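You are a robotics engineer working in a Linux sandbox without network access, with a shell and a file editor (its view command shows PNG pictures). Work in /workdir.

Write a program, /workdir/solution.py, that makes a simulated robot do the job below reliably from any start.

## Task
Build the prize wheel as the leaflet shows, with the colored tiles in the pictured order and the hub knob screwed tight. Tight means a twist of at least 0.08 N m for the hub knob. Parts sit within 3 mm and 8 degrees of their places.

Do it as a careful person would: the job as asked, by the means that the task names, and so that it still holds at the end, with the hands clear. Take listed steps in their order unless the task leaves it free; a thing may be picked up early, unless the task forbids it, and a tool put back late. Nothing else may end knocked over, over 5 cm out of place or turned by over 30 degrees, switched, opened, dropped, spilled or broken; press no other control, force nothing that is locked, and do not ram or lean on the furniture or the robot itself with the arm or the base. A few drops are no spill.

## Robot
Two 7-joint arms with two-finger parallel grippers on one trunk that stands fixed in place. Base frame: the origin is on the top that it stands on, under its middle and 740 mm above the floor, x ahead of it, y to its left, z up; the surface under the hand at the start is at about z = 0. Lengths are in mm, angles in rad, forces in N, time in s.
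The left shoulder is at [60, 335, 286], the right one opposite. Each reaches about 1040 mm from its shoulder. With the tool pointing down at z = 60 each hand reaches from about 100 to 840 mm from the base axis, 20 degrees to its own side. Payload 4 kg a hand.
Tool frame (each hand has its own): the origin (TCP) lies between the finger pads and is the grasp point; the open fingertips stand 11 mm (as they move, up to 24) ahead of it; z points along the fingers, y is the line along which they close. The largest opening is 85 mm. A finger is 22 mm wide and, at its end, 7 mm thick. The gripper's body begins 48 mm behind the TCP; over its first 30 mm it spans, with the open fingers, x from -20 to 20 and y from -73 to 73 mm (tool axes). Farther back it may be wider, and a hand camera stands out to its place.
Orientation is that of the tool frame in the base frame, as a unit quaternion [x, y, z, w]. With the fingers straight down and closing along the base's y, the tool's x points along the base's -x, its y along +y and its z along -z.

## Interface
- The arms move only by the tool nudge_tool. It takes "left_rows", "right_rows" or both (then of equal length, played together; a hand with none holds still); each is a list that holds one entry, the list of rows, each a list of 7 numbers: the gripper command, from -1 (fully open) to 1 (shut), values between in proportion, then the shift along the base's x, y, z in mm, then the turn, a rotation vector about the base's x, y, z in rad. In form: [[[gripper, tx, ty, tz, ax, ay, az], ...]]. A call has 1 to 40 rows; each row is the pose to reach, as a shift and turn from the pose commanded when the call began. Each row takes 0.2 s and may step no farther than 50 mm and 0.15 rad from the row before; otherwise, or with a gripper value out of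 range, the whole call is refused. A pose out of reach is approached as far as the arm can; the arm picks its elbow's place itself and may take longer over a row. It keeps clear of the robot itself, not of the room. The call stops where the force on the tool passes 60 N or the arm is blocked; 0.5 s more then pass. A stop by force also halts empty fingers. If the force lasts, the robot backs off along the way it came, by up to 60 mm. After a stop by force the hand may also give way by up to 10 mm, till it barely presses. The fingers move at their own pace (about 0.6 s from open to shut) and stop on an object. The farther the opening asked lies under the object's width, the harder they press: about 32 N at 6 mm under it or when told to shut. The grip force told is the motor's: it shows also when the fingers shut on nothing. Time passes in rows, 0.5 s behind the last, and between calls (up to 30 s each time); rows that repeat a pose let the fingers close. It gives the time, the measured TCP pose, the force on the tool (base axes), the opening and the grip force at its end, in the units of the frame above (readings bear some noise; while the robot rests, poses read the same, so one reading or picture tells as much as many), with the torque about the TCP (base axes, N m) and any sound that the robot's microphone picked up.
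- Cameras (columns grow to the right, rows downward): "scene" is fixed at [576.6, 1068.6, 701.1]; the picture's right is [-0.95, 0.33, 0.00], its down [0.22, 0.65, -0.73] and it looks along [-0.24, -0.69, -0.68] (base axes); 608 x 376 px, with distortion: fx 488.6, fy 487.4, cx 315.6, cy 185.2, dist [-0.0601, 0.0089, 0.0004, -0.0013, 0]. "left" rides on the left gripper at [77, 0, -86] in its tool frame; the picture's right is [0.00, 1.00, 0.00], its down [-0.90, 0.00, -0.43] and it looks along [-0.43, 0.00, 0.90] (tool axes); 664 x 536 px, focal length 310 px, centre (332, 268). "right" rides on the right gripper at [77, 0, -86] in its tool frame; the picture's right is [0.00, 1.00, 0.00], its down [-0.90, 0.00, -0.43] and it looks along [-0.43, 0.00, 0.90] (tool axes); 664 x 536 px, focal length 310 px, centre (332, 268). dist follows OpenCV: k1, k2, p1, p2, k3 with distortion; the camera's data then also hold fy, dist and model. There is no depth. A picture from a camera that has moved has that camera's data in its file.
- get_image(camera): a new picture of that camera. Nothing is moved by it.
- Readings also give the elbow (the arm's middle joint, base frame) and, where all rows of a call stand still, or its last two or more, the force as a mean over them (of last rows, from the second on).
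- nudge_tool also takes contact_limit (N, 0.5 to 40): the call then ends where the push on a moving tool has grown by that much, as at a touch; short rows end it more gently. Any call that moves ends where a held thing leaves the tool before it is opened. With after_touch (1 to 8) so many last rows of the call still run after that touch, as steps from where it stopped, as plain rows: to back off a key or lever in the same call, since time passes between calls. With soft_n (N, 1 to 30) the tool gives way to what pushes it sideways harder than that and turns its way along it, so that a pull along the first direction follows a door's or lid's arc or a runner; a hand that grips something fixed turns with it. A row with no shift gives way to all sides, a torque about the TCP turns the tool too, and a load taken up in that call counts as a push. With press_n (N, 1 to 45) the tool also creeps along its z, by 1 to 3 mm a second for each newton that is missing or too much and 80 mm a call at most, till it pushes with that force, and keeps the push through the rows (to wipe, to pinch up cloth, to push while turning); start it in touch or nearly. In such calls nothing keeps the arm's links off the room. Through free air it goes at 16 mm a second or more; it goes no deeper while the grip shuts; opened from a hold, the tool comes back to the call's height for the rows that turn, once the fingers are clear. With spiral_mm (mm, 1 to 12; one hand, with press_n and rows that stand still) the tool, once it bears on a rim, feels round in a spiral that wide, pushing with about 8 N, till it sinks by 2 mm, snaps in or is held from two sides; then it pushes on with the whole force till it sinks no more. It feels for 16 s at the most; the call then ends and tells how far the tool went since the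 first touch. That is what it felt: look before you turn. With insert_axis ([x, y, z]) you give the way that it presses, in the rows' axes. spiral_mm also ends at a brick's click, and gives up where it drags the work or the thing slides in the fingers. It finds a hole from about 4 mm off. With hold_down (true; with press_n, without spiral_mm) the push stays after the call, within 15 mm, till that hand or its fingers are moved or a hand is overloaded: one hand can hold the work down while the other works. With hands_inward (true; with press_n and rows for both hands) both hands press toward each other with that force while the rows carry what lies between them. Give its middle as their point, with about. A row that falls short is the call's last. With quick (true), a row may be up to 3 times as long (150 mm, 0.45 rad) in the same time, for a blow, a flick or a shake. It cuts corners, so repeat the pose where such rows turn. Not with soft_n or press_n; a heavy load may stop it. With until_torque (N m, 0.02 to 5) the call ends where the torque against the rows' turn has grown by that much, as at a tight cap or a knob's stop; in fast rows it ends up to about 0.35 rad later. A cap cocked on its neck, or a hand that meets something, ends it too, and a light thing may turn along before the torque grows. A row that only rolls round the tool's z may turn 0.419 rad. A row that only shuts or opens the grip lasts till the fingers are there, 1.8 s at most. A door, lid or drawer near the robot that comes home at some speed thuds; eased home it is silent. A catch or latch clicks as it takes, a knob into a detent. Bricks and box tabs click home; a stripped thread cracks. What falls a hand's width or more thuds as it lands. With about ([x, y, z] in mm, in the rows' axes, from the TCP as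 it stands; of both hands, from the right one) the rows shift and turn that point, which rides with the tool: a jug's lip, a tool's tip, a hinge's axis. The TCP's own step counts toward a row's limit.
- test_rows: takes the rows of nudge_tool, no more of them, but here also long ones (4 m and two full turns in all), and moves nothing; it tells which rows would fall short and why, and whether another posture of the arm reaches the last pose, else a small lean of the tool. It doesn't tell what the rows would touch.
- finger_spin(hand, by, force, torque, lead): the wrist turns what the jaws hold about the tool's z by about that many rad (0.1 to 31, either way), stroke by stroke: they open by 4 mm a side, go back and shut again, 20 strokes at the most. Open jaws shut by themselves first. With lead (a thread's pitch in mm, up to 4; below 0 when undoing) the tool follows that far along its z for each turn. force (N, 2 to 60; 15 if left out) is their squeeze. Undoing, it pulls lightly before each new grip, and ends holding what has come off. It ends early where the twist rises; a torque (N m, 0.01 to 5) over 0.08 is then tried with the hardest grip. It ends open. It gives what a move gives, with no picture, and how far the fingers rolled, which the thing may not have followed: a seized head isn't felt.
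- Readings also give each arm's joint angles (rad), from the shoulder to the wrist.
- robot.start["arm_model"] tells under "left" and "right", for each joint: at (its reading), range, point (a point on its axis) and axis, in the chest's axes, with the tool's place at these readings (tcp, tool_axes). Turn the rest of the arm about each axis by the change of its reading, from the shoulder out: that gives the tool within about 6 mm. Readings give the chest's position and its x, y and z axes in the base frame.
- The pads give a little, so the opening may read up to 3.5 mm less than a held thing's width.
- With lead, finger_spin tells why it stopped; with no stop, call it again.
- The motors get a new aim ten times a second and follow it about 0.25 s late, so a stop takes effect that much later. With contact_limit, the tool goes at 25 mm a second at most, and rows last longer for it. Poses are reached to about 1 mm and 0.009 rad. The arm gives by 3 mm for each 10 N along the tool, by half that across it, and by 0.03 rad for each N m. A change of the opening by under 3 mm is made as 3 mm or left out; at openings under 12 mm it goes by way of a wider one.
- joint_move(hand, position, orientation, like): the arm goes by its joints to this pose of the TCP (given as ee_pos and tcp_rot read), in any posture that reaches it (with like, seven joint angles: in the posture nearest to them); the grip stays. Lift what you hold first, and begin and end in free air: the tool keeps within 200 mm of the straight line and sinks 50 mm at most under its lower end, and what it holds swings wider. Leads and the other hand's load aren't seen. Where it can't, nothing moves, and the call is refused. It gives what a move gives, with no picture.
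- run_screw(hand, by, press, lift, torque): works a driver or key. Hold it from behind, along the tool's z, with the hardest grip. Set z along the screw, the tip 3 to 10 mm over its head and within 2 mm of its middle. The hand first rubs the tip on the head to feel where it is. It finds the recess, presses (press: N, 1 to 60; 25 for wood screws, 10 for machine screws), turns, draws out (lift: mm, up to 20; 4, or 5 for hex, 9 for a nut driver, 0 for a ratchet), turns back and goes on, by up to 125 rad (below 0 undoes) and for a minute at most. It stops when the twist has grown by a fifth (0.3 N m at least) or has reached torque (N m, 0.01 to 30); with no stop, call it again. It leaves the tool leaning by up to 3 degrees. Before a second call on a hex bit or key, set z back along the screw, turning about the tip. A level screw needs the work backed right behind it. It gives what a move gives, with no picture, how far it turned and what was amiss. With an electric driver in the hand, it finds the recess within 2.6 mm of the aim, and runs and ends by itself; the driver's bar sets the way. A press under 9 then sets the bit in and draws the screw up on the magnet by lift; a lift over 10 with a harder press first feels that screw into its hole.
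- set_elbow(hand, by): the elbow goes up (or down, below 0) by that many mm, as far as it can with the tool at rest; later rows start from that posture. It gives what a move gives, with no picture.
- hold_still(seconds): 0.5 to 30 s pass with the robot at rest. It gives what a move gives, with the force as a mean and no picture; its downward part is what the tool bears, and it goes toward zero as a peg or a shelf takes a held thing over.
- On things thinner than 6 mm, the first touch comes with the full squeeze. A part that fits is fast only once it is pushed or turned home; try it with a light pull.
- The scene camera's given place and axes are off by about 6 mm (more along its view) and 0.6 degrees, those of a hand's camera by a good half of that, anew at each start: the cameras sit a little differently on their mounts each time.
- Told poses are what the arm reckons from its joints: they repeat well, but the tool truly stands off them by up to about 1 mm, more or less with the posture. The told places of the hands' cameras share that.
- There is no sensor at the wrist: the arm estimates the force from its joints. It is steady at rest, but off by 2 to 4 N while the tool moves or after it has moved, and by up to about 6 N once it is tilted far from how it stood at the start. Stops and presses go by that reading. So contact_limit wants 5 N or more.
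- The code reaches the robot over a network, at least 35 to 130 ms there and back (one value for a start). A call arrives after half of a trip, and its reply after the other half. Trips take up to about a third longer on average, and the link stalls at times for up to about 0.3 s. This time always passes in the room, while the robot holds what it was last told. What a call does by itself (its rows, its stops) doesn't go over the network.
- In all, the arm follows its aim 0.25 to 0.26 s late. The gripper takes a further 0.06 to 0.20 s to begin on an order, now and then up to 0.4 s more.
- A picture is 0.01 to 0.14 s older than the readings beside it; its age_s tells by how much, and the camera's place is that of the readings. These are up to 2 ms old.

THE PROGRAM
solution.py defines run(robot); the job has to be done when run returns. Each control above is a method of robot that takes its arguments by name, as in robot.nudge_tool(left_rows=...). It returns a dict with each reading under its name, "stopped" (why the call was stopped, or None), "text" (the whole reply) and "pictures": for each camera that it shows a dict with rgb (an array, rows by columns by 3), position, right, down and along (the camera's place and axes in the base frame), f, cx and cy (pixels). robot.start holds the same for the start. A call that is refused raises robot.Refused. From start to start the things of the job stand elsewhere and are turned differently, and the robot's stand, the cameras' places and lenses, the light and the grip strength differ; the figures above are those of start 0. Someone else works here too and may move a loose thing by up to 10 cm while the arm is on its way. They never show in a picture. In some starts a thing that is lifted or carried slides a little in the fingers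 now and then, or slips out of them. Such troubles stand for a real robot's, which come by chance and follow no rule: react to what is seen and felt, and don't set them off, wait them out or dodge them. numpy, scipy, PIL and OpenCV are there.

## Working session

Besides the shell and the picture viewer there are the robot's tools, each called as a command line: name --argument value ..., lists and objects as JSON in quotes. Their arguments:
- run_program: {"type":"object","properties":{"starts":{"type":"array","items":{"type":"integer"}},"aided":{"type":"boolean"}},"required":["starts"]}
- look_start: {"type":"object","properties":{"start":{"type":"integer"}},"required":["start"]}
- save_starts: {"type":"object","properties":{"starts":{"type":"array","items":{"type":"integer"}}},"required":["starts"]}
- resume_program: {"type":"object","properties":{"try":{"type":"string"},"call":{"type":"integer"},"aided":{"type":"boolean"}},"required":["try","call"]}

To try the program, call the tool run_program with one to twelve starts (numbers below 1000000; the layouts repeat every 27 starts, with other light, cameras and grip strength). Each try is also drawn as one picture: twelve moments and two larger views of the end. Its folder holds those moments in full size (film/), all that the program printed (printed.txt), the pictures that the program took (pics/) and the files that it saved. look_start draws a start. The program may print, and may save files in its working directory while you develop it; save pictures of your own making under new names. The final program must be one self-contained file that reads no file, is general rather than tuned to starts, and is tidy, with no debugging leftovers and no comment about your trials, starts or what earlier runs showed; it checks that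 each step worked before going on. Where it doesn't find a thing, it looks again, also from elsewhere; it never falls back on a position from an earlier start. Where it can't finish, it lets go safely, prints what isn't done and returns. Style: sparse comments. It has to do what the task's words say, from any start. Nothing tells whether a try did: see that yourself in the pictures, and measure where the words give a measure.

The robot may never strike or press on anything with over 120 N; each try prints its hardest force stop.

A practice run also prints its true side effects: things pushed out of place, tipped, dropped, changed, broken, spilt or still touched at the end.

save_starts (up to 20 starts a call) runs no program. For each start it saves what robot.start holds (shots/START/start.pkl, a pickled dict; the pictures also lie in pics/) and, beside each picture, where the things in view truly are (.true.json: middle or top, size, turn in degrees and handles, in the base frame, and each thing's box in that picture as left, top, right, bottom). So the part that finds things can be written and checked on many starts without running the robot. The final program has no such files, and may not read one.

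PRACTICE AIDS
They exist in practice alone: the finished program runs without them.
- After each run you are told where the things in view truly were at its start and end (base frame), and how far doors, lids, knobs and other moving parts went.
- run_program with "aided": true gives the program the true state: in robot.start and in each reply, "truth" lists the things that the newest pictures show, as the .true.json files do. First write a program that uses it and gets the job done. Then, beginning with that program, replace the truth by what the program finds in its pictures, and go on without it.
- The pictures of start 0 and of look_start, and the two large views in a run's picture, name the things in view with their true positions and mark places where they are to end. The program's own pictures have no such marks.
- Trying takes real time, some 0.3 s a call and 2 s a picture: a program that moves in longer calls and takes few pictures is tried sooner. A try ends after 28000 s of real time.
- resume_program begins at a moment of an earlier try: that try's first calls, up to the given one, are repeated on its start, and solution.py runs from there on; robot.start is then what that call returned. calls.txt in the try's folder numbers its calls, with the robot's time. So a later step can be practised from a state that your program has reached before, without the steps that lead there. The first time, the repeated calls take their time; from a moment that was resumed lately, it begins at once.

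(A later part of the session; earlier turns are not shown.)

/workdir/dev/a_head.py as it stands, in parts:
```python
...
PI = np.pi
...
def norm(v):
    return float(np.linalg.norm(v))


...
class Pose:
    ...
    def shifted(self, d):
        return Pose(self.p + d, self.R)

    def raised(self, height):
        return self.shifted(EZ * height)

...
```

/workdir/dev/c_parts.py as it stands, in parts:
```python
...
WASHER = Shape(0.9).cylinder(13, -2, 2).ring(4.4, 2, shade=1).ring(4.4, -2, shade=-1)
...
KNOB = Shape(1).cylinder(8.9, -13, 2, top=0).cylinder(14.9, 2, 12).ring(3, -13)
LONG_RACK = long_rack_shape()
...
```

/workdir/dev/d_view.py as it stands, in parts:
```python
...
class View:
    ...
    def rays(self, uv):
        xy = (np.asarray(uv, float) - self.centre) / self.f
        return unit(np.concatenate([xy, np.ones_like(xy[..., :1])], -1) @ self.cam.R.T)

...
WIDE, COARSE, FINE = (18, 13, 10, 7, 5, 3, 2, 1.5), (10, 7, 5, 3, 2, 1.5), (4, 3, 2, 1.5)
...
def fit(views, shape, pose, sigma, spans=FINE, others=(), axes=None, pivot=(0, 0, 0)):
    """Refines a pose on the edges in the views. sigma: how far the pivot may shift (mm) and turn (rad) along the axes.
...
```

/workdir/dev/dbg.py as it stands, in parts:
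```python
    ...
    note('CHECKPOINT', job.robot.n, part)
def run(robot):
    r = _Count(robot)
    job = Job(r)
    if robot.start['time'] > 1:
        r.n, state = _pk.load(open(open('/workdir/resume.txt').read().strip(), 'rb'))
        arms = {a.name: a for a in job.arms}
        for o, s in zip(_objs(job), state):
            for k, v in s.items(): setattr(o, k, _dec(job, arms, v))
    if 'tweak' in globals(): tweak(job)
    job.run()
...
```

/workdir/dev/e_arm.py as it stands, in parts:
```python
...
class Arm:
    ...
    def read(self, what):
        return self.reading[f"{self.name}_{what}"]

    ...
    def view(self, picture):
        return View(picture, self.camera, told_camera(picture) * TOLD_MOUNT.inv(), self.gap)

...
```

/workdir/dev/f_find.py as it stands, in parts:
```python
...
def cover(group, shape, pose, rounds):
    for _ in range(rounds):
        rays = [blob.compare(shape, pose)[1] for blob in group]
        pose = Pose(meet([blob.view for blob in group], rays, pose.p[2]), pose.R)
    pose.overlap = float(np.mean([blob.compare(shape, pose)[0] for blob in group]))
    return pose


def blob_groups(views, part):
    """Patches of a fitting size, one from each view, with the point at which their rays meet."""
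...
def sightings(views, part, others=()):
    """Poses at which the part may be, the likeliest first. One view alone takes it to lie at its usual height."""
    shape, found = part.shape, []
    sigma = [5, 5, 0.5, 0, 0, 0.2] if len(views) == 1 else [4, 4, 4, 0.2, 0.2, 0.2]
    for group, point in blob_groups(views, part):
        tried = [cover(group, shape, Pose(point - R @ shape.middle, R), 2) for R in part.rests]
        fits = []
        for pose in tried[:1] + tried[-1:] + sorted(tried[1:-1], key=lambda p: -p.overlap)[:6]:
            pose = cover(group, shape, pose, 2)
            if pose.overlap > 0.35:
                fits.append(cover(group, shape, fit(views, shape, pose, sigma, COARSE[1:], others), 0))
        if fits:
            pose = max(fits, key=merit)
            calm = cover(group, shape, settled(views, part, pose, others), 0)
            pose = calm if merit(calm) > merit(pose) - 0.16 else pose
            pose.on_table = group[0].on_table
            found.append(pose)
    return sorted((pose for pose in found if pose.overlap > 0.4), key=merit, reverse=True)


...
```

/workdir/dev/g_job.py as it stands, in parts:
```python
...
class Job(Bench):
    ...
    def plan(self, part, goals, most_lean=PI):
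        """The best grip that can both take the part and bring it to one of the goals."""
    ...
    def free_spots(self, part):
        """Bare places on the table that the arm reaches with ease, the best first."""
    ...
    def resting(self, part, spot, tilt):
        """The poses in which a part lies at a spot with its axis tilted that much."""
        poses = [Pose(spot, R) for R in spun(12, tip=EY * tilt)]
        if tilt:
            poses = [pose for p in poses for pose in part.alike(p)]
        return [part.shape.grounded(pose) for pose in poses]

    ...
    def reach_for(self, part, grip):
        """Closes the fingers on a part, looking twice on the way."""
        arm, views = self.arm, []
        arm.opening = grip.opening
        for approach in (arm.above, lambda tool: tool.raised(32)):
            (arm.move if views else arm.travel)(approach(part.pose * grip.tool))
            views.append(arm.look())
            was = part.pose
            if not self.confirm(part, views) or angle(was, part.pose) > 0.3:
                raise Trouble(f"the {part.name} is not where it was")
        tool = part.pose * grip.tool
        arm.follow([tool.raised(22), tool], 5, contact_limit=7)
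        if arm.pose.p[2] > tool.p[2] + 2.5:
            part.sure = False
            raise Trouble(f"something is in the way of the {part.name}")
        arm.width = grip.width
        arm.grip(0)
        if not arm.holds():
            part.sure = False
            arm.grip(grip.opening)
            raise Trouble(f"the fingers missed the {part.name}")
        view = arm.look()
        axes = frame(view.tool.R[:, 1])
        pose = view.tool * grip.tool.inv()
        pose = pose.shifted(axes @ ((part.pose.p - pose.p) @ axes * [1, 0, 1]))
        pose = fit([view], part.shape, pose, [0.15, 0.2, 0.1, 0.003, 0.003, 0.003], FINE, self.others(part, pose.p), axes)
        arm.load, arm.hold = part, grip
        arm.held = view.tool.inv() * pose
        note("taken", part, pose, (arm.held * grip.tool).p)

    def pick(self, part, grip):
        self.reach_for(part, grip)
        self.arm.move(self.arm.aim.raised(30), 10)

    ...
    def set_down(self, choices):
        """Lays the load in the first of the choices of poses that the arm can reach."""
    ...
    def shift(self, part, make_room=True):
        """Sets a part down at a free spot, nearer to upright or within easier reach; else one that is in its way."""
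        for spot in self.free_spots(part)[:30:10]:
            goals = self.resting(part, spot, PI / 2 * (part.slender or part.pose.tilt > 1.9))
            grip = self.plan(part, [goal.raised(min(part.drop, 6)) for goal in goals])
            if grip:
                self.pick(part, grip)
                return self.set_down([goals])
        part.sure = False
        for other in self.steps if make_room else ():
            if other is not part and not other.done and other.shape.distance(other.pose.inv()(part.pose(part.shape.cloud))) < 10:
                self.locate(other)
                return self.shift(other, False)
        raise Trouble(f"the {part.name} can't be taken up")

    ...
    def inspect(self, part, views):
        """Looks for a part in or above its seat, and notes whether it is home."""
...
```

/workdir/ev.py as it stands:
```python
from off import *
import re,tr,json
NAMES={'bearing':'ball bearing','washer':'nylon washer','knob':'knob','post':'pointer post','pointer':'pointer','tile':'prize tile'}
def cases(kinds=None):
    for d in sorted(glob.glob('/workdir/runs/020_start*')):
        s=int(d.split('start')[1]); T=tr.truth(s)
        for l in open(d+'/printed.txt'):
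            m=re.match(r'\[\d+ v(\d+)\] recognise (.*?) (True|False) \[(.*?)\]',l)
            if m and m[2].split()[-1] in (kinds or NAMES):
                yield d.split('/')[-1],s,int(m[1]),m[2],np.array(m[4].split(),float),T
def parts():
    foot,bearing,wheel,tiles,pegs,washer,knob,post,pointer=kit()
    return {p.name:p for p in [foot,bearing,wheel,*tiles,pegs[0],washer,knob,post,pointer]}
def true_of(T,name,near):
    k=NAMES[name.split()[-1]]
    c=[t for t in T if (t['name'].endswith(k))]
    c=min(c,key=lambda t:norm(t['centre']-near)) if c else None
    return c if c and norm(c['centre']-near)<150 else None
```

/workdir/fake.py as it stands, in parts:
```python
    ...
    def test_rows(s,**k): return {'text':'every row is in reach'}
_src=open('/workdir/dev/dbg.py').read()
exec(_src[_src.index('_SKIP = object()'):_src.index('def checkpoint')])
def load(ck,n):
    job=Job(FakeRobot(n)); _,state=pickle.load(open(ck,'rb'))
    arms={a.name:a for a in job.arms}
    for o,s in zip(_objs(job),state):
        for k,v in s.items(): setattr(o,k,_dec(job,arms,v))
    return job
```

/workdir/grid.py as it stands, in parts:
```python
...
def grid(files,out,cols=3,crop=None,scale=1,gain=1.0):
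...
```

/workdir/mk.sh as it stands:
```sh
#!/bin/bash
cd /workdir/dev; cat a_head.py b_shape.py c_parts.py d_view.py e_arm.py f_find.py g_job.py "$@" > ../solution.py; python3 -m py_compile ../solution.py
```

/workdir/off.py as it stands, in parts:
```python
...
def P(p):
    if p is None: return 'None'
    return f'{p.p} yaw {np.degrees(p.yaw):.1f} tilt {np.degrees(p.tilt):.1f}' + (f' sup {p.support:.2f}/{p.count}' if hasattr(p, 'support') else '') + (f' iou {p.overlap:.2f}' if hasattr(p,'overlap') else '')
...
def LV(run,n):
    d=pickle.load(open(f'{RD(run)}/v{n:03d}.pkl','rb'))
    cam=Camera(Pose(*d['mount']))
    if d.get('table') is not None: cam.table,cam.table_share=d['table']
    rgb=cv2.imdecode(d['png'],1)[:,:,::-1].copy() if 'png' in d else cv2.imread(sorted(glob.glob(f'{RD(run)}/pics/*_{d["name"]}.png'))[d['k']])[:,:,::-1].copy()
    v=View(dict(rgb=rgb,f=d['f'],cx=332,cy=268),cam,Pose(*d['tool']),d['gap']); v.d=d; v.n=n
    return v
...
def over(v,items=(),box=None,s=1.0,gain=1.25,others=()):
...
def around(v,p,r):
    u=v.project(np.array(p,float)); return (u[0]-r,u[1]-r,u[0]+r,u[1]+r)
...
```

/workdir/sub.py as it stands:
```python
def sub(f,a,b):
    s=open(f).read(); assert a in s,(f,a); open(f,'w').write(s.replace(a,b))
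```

```bash
cd /workdir; python3 - <<'E'
from sub import sub
g='dev/g_job.py'
s=open(g).read()
i=s.index('        for spot in self.free_spots(part)[:30:10]:\n            goals = self.resting(part, spot, PI / 2 * (part')
j=s.index('        part.sure = False\n        for other in self.steps if make_room')
s=s[:i]+'''        now, spots = part.pose.tilt, self.free_spots(part)[:30:10]
        tilts = [PI / 2] if part.slender else [PI / 2 * (now > 1.9), min(now, 0.7) if part.flips else now]
        for tilt in tilts:
            choices = [self.resting(part, spot, tilt) for spot in spots]
            grip = self.plan(part, [goal.raised(min(part.drop, 6)) for goals in choices for goal in goals])
            if grip:
                self.pick(part, grip)
                return self.set_down(choices)
'''+s[j:]
open(g,'w').write(s)
E
grep "recognise washer" runs/030_start4/log.txt | cut -c1-100 | head -5; cat > t2.py <<'E'
from ev import *
PT=parts(); part=PT['washer']; shape=WASHER
ims=[]
for ns in [(6,7),(141,142)]:
    vs=[LV('030_start4',n) for n in ns]
    oth=[(LONG_RACK,Pose(p,R)) for nm,p,R in vs[1].d['things'] if nm=='rack']
    f=sightings(vs,part,oth); print([P(p) for p in f[:2]])
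    for group,point in blob_groups(vs,part):
        if norm(point-(400,616,20))>20: continue
        tried = [cover(group, shape, Pose(point - R @ shape.middle, R), 2) for R in part.rests]
        for pose in tried[:1] + tried[-1:] + sorted(tried[1:-1], key=lambda p: -p.overlap)[:6]:
            pose = cover(group, shape, pose, 2)
            g=cover(group,shape,fit(vs, shape, pose, [4, 4, 4, 0.2, 0.2, 0.2], COARSE[1:],oth),0)
            print('   ',P(pose),'->',P(g))
    for v in vs: ims.append(over(v,[(WASHER,f[0])],around(v,(400,616,20),50),3))
grid(ims,'v/a.png',4)
E
python3 t2.py
```

```text
[54 v8] recognise washer True [401.75 618.03  25.82] yaw -2.0 tilt 88.2
[622 v146] recognise washer True [399.78 615.82  20.09] yaw -5.0 tilt 89.8
[669 v150] recognise washer True [399.88 615.61  19.75] yaw -5.0 tilt 89.9
[717 v154] recognise washer True [399.68 615.75  19.95] yaw -5.1 tilt 89.9
[765 v158] recognise washer True [399.75 615.74  19.89] yaw -5.2 tilt 89.7
['[399.16 615.5   19.07] yaw 76.6 tilt 90.0 sup 0.88/311 iou 0.82']
    [398.79 615.25  20.27] yaw 0.0 tilt 0.0 iou 0.41 -> [401.71 617.05  26.6 ] yaw 0.1 tilt 11.4 sup 0.30/288 iou 0.38
    [398.88 614.91  18.99] yaw -22.5 tilt 90.0 iou 0.29 -> [399.19 617.02  23.88] yaw 158.5 tilt 98.4 sup 0.34/287 iou 0.20
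    [398.75 615.38  19.77] yaw 90.0 tilt 90.0 iou 0.85 -> [399.16 615.5   19.07] yaw 76.6 tilt 90.0 sup 0.88/311 iou 0.82
    [398.75 615.38  19.77] yaw -90.0 tilt 90.0 iou 0.85 -> [399.16 615.5   19.06] yaw 77.1 tilt 90.0 sup 0.88/311 iou 0.82
    [398.8  614.8   19.55] yaw -72.0 tilt 67.5 iou 0.65 -> [398.89 615.67  18.65] yaw -71.5 tilt 69.2 sup 0.43/281 iou 0.62
    [398.87 615.5   19.92] yaw 67.5 tilt 90.0 iou 0.64 -> [399.17 615.51  19.09] yaw 101.6 tilt 90.0 sup 0.88/312 iou 0.82
    [398.87 615.5   19.92] yaw -112.5 tilt 90.0 iou 0.64 -> [399.17 615.51  19.09] yaw 101.6 tilt 90.0 sup 0.88/312 iou 0.82
    [398.68 614.91  20.01] yaw -98.2 tilt 45.0 iou 0.60 -> [400.92 617.55  23.71] yaw -100.4 tilt 56.7 sup 0.53/336 iou 0.65
['[397.1  290.06  63.9 ] yaw -134.4 tilt 92.4 sup 0.16/332 iou 0.42']Traceback (most recent call last):
  File "/workdir/t2.py", line 15, in <module>
    for v in vs: ims.append(over(v,[(WASHER,f[0])],around(v,(400,616,20),50),3))
                            ~~~~^^^^^^^^^^^^^^^^^^^^^^^^^^^^^^^^^^^^^^^^^^^^^^^
  File "/workdir/off.py", line 33, in over
    im=cv2.resize(im,None,fx=s,fy=s,interpolation=cv2.INTER_CUBIC if s>=1 else cv2.INTER_AREA); im=(255*(im/255.)**(1/gain)).astype(np.uint8)
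cv2.error: OpenCV(4.12.0) /io/opencv/modules/imgproc/src/resize.cpp:4208: error: (-215:Assertion failed) !ssize.empty() in function 'resize'
```

View /workdir/v/a.png

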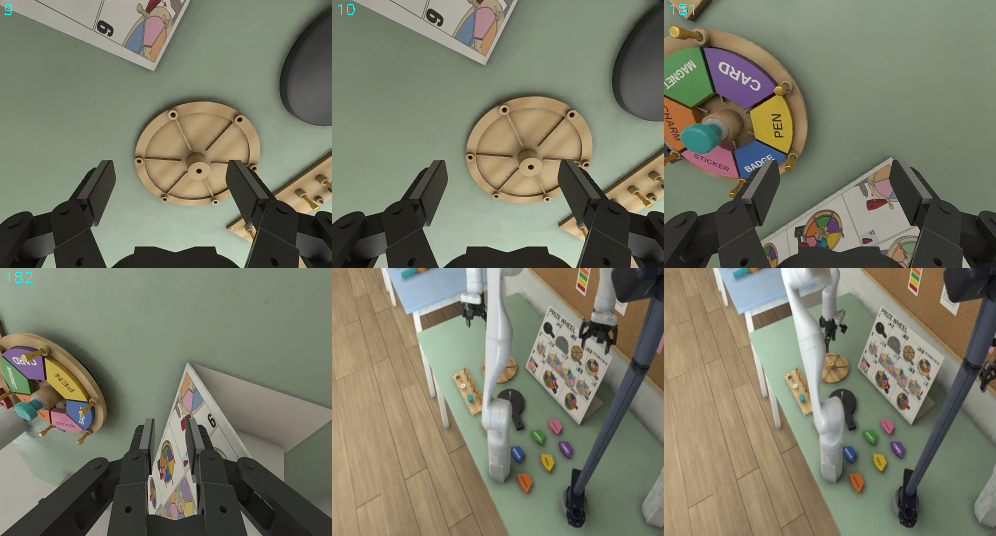

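```bash
cd /workdir; sed -i 's/\[(6,7),(141,142)\]/[(7,8)]/' t2.py; python3 t2.py
```

```text
['[401.75 618.03  25.82] yaw -91.9 tilt 91.8 sup 0.63/337 iou 0.61', '[442.81 688.56   3.28] yaw 120.0 tilt 30.6 sup 0.54/59 iou 0.42']
    [400.37 617.23  25.72] yaw 0.0 tilt 0.0 iou 0.32 -> [400.75 615.67  23.4 ] yaw 0.0 tilt 12.6 sup 0.27/287 iou 0.33
    [400.7  617.1   25.14] yaw -22.5 tilt 90.0 iou 0.25 -> [398.89 616.64  24.05] yaw 158.3 tilt 95.4 sup 0.33/325 iou 0.22
    [400.26 617.27  25.09] yaw 90.0 tilt 90.0 iou 0.61 -> [401.75 618.03  25.82] yaw -91.9 tilt 91.8 sup 0.63/337 iou 0.61
    [400.26 617.27  25.09] yaw -90.0 tilt 90.0 iou 0.61 -> [401.73 618.03  25.82] yaw -91.9 tilt 88.2 sup 0.62/337 iou 0.61
    [400.39 617.39  25.11] yaw 67.5 tilt 90.0 iou 0.56 -> [401.74 617.57  25.3 ] yaw 70.8 tilt 81.2 sup 0.44/343 iou 0.60
    [400.39 617.39  25.11] yaw -112.5 tilt 90.0 iou 0.56 -> [401.74 617.57  25.3 ] yaw 70.8 tilt 98.8 sup 0.44/343 iou 0.60
    [400.39 617.57  25.46] yaw 96.0 tilt 67.5 iou 0.52 -> [401.77 616.82  26.14] yaw 102.2 tilt 78.9 sup 0.48/333 iou 0.66
    [400.54 617.64  25.59] yaw 72.0 tilt 67.5 iou 0.49 -> [401.75 616.75  26.13] yaw 67.0 tilt 79.7 sup 0.47/324 iou 0.66
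```

View /workdir/v/a.png

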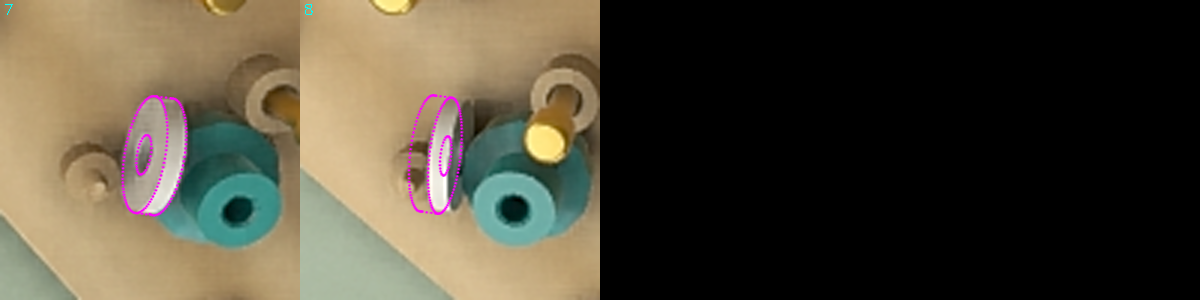

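```bash
cd /workdir; python3 - <<'E'
from sub import sub
sub('dev/f_find.py','''            pose = max(fits, key=merit)
            calm =''','''            pose = max(fits, key=merit)
            for ray in (blob.view.rays(blob.uv) for blob in group * (len(group) > 1)):
                moved = (fit(views, shape, pose.shifted(ray * d), sigma, COARSE[2:], others) for d in (-5, 5))
                pose = max([pose, *(cover(group, shape, p, 0) for p in moved)], key=merit)
            calm =''')
sub('dev/dbg.py','''_pk.load(open(open('/workdir/resume.txt').read().strip(), 'rb'))''','''_pk.load(open(_find_ck(robot), 'rb'))''')
sub('dev/dbg.py','''def run(robot):''','''def _find_ck(robot):
    import glob
    cands = [l.split() for l in open('/workdir/resume.txt') if l.strip()]
    def dist(f):
        st = _pk.load(open(f, 'rb'))[1]
        arms = [s for s in st if 'aim' in s]
        return sum(norm(s['aim'][1] - np.array(robot.start[h + '_ee_pos'])) for s, h in zip(arms, ('left', 'right')))
    return min((c[0] for c in cands), key=dist)
def run(robot):''')
E
python3 t2.py | head -1; printf '/workdir/runs/030_start4/ck462.pkl\n/workdir/runs/030_start19/ck464.pkl\n/workdir/runs/030_start1/ck516.pkl\n' > resume.txt; ./mk.sh dbg.py
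```

```text
['[399.64 615.98  20.25] yaw -77.6 tilt 90.3 sup 0.82/326 iou 0.63', '[442.81 688.56   3.28] yaw 120.0 tilt 30.6 sup 0.54/59 iou 0.42']
```

resume_program --try "030_start4" --call 462

```text
start 4: the program ran to its end; ended at 1017 s after 219 calls; force stops 0; side effects: none; picture: runs/031_start4/film.png
truly, at the start (base frame, mm): prize wheel foot middle [371.0, 322.0, 36.0], turned -118.0 degrees; ball bearing middle [444.0, 683.0, 12.0], turned -132.0 degrees; wooden wheel middle [576.0, 515.0, 16.0], turned -143.0 degrees; prize tile middle [287.0, 134.0, 7.0], turned -127.0 degrees; brass peg middle [470.0, 647.0, 27.0], turned -135.0 degrees; prize tile middle [133.0, 274.0, 7.0], turned -144.0 degrees; brass peg middle [442.0, 619.0, 27.0], turned -135.0 degrees; prize tile middle [104.0, 104.0, 7.0], turned -139.0 degrees; brass peg middle [414.0, 590.0, 27.0], turned -135.0 degrees; prize tile middle [201.0, 27.0, 7.0], turned -141.0 degrees; brass peg middle [385.0, 562.0, 27.0], turned -135.0 degrees; prize tile middle [206.0, 220.0, 7.0], turned -121.0 degrees; brass peg middle [357.0, 534.0, 27.0], turned -135.0 degrees; prize tile middle [54.0, 182.0, 7.0], turned -119.0 degrees; brass peg middle [329.0, 506.0, 27.0], turned -135.0 degrees; nylon washer middle [400.0, 616.0, 20.0], turned 175.0 degrees
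truly, at the end (base frame, mm): prize wheel foot middle [378.0, 262.0, 36.0], turned -120.0 degrees; wooden wheel middle [396.0, 292.0, 41.0], turned -120.0 degrees; prize tile middle [397.0, 233.0, 37.0], turned 0.0 degrees; brass peg middle [304.0, 291.0, 49.0], turned -180.0 degrees; prize tile middle [447.0, 262.0, 37.0], turned 60.0 degrees; brass peg middle [350.0, 371.0, 49.0], turned 180.0 degrees; prize tile middle [447.0, 321.0, 37.0], turned 120.0 degrees; brass peg middle [443.0, 372.0, 49.0], turned 180.0 degrees; prize tile middle [396.0, 350.0, 37.0], turned -180.0 degrees; brass peg middle [489.0, 292.0, 49.0], turned -180.0 degrees; prize tile middle [345.0, 321.0, 37.0], turned -120.0 degrees; brass peg middle [443.0, 212.0, 49.0], turned 180.0 degrees; prize tile middle [345.0, 261.0, 37.0], turned -60.0 degrees; brass peg middle [350.0, 211.0, 49.0], turned 179.0 degrees; nylon washer middle [396.0, 292.0, 59.0], turned -99.0 degrees; pointer post middle [332.0, 183.0, 46.0], turned 150.0 degrees
The prize wheel is built.
```

```bash
cd /workdir; cat > lg.sh <<'E'
#!/bin/bash
# lg.sh run [from-pattern] : compact log
f=$(ls -d /workdir/runs/$1* | head -1)/log.txt
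sed -n "/${2:-.}/,\$p" $f | grep -v "confirm\| held \|inspect.*tile\|finger_spin" | cut -c1-150
E
chmod +x lg.sh; ./lg.sh 031 | head -60
```

```text
[0 v0] CHECKPOINT 462 washer
[0 v0] plan washer 16.96 [10.86 18.81  8.5 ] yaw -120.0 tilt 125.0 26
[607 v3] taken washer [396.78 616.16  19.36] yaw -3.9 tilt 89.9 sup 0.75/28 [ 2.04  0.12 -0.1 ]
[609 v3] TROUBLE a pose is out of reach
[609 v3] TROUBLE a pose is out of reach
[609 v3]     unreachable [483.76 501.99  29.78] yaw 30.0 tilt 165.1 [-0.57  0.64 -0.18  2.47  2.39  0.72 -0.39] None Trouble('a pose is out of reach')
[626 v6] recognise washer True [494.41 508.79   2.06] yaw -179.6 tilt 0.0
[626 v6] plan washer 2.87 [ 0.    0.   22.67] yaw -120.0 tilt 180.0 26
[635 v9] taken washer [494.62 508.32   1.97] yaw -179.8 tilt 0.1 sup 0.78/122 [0.19 0.02 0.54]
[646 v11] touch washer [ 0.49  0.2  -0.17] [-0.4, 0.4, 2.3]
[648 v11] press washer 7 [ 0.49  0.2  -0.27] [-1.3, 0.5, 7.1]
[648 v12] in washer True [-0.41 -0.29 -0.1 ] yaw 0.0 tilt 0.2
[654 v14] inspect washer 0.73 0.89 [0.3  0.1  0.27] 0.17
[654 v14] CHECKPOINT 509 knob
[654 v14] plan knob 30.36 [ -6.5   -3.75 -27.  ] yaw -150.0 tilt 40.0 17.80
[672 v17] taken knob [391.2  598.9   21.28] yaw -165.2 tilt 179.4 sup 0.81/176 [-0.16  0.14  0.01]
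[692 v20] recognise knob True [489.61 515.51  15.3 ] yaw -153.7 tilt 96.9
[692 v20] plan knob 13.07 [-15.62   0.    11.68] yaw -0.0 tilt 110.0 29.60
[704 v23] taken knob [489.35 515.68  15.33] yaw -153.7 tilt 97.2 sup 0.42/108 [-0.25 -0.04 -0.04]
[721 v26] recognise knob True [495.05 565.34  13.46] yaw 76.4 tilt 68.0
[721 v26] plan knob 6.82 [ 7.02 -0.   21.06] yaw -0.0 tilt 155.0 29.60
[730 v29] taken knob [494.37 565.51  11.72] yaw 75.6 tilt 68.5 sup 0.66/147 [ 0.05 -0.21  0.49]
[746 v32] recognise knob True [514.86 529.55  12.76] yaw 150.0 tilt 0.0
[746 v32] plan knob 0.08 [ 0.    0.   22.62] yaw -0.0 tilt 180.0 29.60
[753 v35] taken knob [514.97 528.7   11.74] yaw 149.9 tilt 0.2 sup 0.80/120 [-0.39  0.    0.5 ]
[763 v37] touch knob [-0.43  0.08  5.24] [-0.1, 0.0, 0.8]
[764 v37] press knob 7 [-0.43  0.08  5.14] [-1.1, 0.3, 6.6]
[764 v38] in knob True [-0.2   0.09  5.06] yaw -0.3 tilt 0.0
[932 v40] inspect knob 0.81 0.94 [-0.37 -0.02 -0.09] 0.21
[932 v40] CHECKPOINT 601 post
[932 v40] plan post 1.34 [-1.33  0.   32.23] yaw 180.0 tilt 175.0 14
[945 v43] taken post [231.89 440.21  44.77] yaw -135.1 tilt 0.3 sup 0.74/107 [-0.08  0.08 -0.32]
[956 v45] touch post [-0.12  0.13  1.21] [-0.1, -0.4, 2.3]
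[957 v45] press post 10 [0.18 0.03 1.21] [-0.5, 0.3, 10.4]
[959 v45] press post 18 [0.38 0.03 1.11] [-1.5, 0.7, 18.4]
[959 v46] in post True [-0.68 -0.28  1.22] yaw -0.2 tilt 0.1
[965 v48] inspect post 0.91 0.89 [-0.05  0.34 -0.06] 0.61
[965 v48] CHECKPOINT 627 pointer
[965 v48] plan pointer 7.21 [-9.08  0.   21.47] yaw 180.0 tilt 155.0 24
[973 v51] taken pointer [158.89 382.67  22.42] yaw -135.0 tilt 0.1 sup 0.83/224 [ 0.08 -0.09 -0.34]
[983 v53] touch pointer [-0.86 -0.14  0.48] [-1.0, 0.4, 1.2]
[985 v53] press pointer 10 [-0.56  0.06  0.38] [-1.7, -0.4, 11.1]
[985 v54] in pointer True [ 0.3  -0.29  0.23] yaw -0.2 tilt 0.1
[990 v56] inspect pointer 0.88 0.86 [-0.08  0.54  0.53] 3.80
[994 v58] plan peg 0.03 [ 0.    0.   31.29] yaw 60.0 tilt 180.0 9.60
[1001 v61] taken peg [437.55 373.44  48.87] yaw 3.5 tilt 0.0 sup 0.74/60 [ 0.63 -0.02 -0.11]
[1012 v65] inspect peg 0.90 0.63 [-0.13 -0.03  0.53] 0.17
[1012 v65] inspect peg 0.98 0.59 [-0.01  0.2   0.54] 0.19
[1012 v65] inspect peg 0.84 0.68 [0.03 0.13 0.57] 0.15
[1012 v65] inspect peg 0.64 0.61 [0.36 0.05 0.04] 0.46
[1012 v65] inspect peg 0.68 0.65 [-0.02 -0.09  0.15] 0.23
[1012 v65] inspect peg 0.94 0.68 [0.4  0.18 0.64] 0.17
[1012 v65] inspect knob 0.74 0.94 [-0.33  0.13  0.42] 0.02
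[1012 v65] inspect post 0.95 0.36 [0.86 0.06 0.02] 0.65
[1012 v65] inspect pointer 0.88 0.91 [0.14 0.73 0.93] 2.35
```

resume_program --try "030_start19" --call 464

```text
start 19: the program ran to its end; ended at 918 s after 155 calls; force stops 0; side effects: none; picture: runs/032_start19/film.png
truly, at the start (base frame, mm): prize wheel foot middle [371.0, -314.0, 36.0], turned 138.0 degrees; ball bearing middle [733.0, -355.0, 19.0], turned 135.0 degrees; wooden wheel middle [592.0, -505.0, 16.0], turned 129.0 degrees; prize tile middle [168.0, -246.0, 7.0], turned 132.0 degrees; brass peg middle [718.0, -399.0, 27.0], turned 135.0 degrees; prize tile middle [338.0, -67.0, 7.0], turned 133.0 degrees; brass peg middle [690.0, -371.0, 27.0], turned 135.0 degrees; prize tile middle [181.0, -64.0, 7.0], turned 131.0 degrees; brass peg middle [661.0, -343.0, 27.0], turned 135.0 degrees; prize tile middle [101.0, -114.0, 7.0], turned 148.0 degrees; brass peg middle [633.0, -314.0, 27.0], turned 135.0 degrees; prize tile middle [267.0, -128.0, 7.0], turned 123.0 degrees; brass peg middle [605.0, -286.0, 27.0], turned 135.0 degrees; prize tile middle [346.0, 77.0, 7.0], turned 113.0 degrees; brass peg middle [576.0, -258.0, 27.0], turned 135.0 degrees; nylon washer middle [698.0, -320.0, 17.0], turned 135.0 degrees
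truly, at the end (base frame, mm): prize wheel foot middle [372.0, -315.0, 36.0], turned 138.0 degrees; wooden wheel middle [397.0, -338.0, 41.0], turned 138.0 degrees; prize tile middle [339.0, -326.0, 37.0], turned -102.0 degrees; prize tile middle [357.0, -381.0, 37.0], turned -42.0 degrees; brass peg middle [485.0, -310.0, 49.0], turned 137.0 degrees; prize tile middle [415.0, -394.0, 37.0], turned 17.0 degrees; brass peg middle [466.0, -400.0, 49.0], turned 107.0 degrees; prize tile middle [455.0, -351.0, 37.0], turned 77.0 degrees; brass peg middle [378.0, -428.0, 49.0], turned 106.0 degrees; prize tile middle [437.0, -295.0, 37.0], turned 138.0 degrees; brass peg middle [309.0, -366.0, 49.0], turned 138.0 degrees; prize tile middle [379.0, -282.0, 37.0], turned -163.0 degrees; brass peg middle [329.0, -276.0, 49.0], turned 167.0 degrees; nylon washer middle [397.0, -338.0, 59.0], turned 137.0 degrees; pointer post middle [305.0, -253.0, 46.0], turned 138.0 degrees; red pointer middle [318.0, -265.0, 79.0], turned 138.0 degrees
The prize wheel is built.
```

```bash
cd /workdir; sed -n '/v17\] taken/,/v26\] plan/p' runs/031_start4/log.txt | cut -c1-150; ./lg.sh 032 | head -12; cat > t2.py <<'E'
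from ev import *
ims=[]
for n in (18,19,23,24,25):
    v=LV('031',n); print(P(v.tool), v.d['held'] and P(v.tool*Pose(*v.d['held'][1:])))
    h=v.d['held']
    ims+=[over(v,[(KNOB,v.tool*Pose(*h[1:]))] if h else [],(150,100,514,464),0.7)]
grid(ims,'v/a.png',5)
E
python3 t2.py
```

```text
[672 v17] taken knob [391.2  598.9   21.28] yaw -165.2 tilt 179.4 sup 0.81/176 [-0.16  0.14  0.01]
[679 v18] held knob 0.81 0.83 [-0.46 -0.06  0.66] [-0.    0.48 -0.  ]
[692 v20] recognise knob True [489.61 515.51  15.3 ] yaw -153.7 tilt 96.9
[692 v20] plan knob 13.07 [-15.62   0.    11.68] yaw -0.0 tilt 110.0 29.60
[700 v21] confirm knob [489.25 515.2   14.7 ] yaw -153.7 tilt 97.2 sup 0.81/195 0.81
[701 v22] confirm knob [489.56 515.37  15.35] yaw -153.7 tilt 97.2 sup 0.71/376 0.73
[704 v23] taken knob [489.35 515.68  15.33] yaw -153.7 tilt 97.2 sup 0.42/108 [-0.25 -0.04 -0.04]
[710 v24] held knob 0.50 0.70 [2.59 0.16 3.63] [ 0.01 38.95 -0.  ]
[721 v26] recognise knob True [495.05 565.34  13.46] yaw 76.4 tilt 68.0
[721 v26] plan knob 6.82 [ 7.02 -0.   21.06] yaw -0.0 tilt 155.0 29.60
[0 v0] CHECKPOINT 464 knob
[0 v0] plan knob 22.71 [  7.62  13.2  -20.9 ] yaw -120.0 tilt 70.0 17.80
[591 v3] taken knob [ 629.12 -204.8    17.88] yaw -47.6 tilt 154.9 sup 0.82/92 [-0.07  0.03 -0.2 ]
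[608 v6] recognise knob True [ 579.04 -425.53   14.62] yaw 55.6 tilt 96.3
[608 v6] plan knob 17.92 [ 7.53 13.04 13.02] yaw -120.0 tilt 115.0 29.60
[622 v9] taken knob [ 578.7  -424.88   14.9 ] yaw 55.5 tilt 96.6 sup 0.34/103 [-0.09  0.01  0.24]
[640 v12] recognise knob True [ 575.51 -425.18   12.56] yaw 30.0 tilt 0.0
[640 v12] plan knob 0.07 [ 0.    0.   22.62] yaw -90.0 tilt 180.0 29.60
[647 v15] taken knob [ 574.89 -424.43   10.92] yaw 29.9 tilt 0.3 sup 0.72/124 [-0.25 -0.06  0.11]
[656 v17] touch knob [0.5  0.61 7.94] [0.4, 0.2, 0.3]
[658 v17] press knob 7 [0.1  0.61 4.34] [-2.3, 1.3, 5.1]
[658 v18] in knob True [0.12 0.77 4.67] yaw -0.0 tilt 0.1
[473.52 491.35  40.96] yaw -0.9 tilt 123.9 [494.97 507.99  34.25] yaw 147.9 tilt 90.1
[502.1  442.85 134.25] yaw -0.8 tilt 179.6 None
[501.7  521.71  29.22] yaw 26.2 tilt 152.8 None
[495.45 522.    49.99] yaw 90.0 tilt 153.4 [495.4  508.4   35.96] yaw -90.2 tilt 96.6
[431.68 510.08 134.1 ] yaw 90.8 tilt 179.7 None
```

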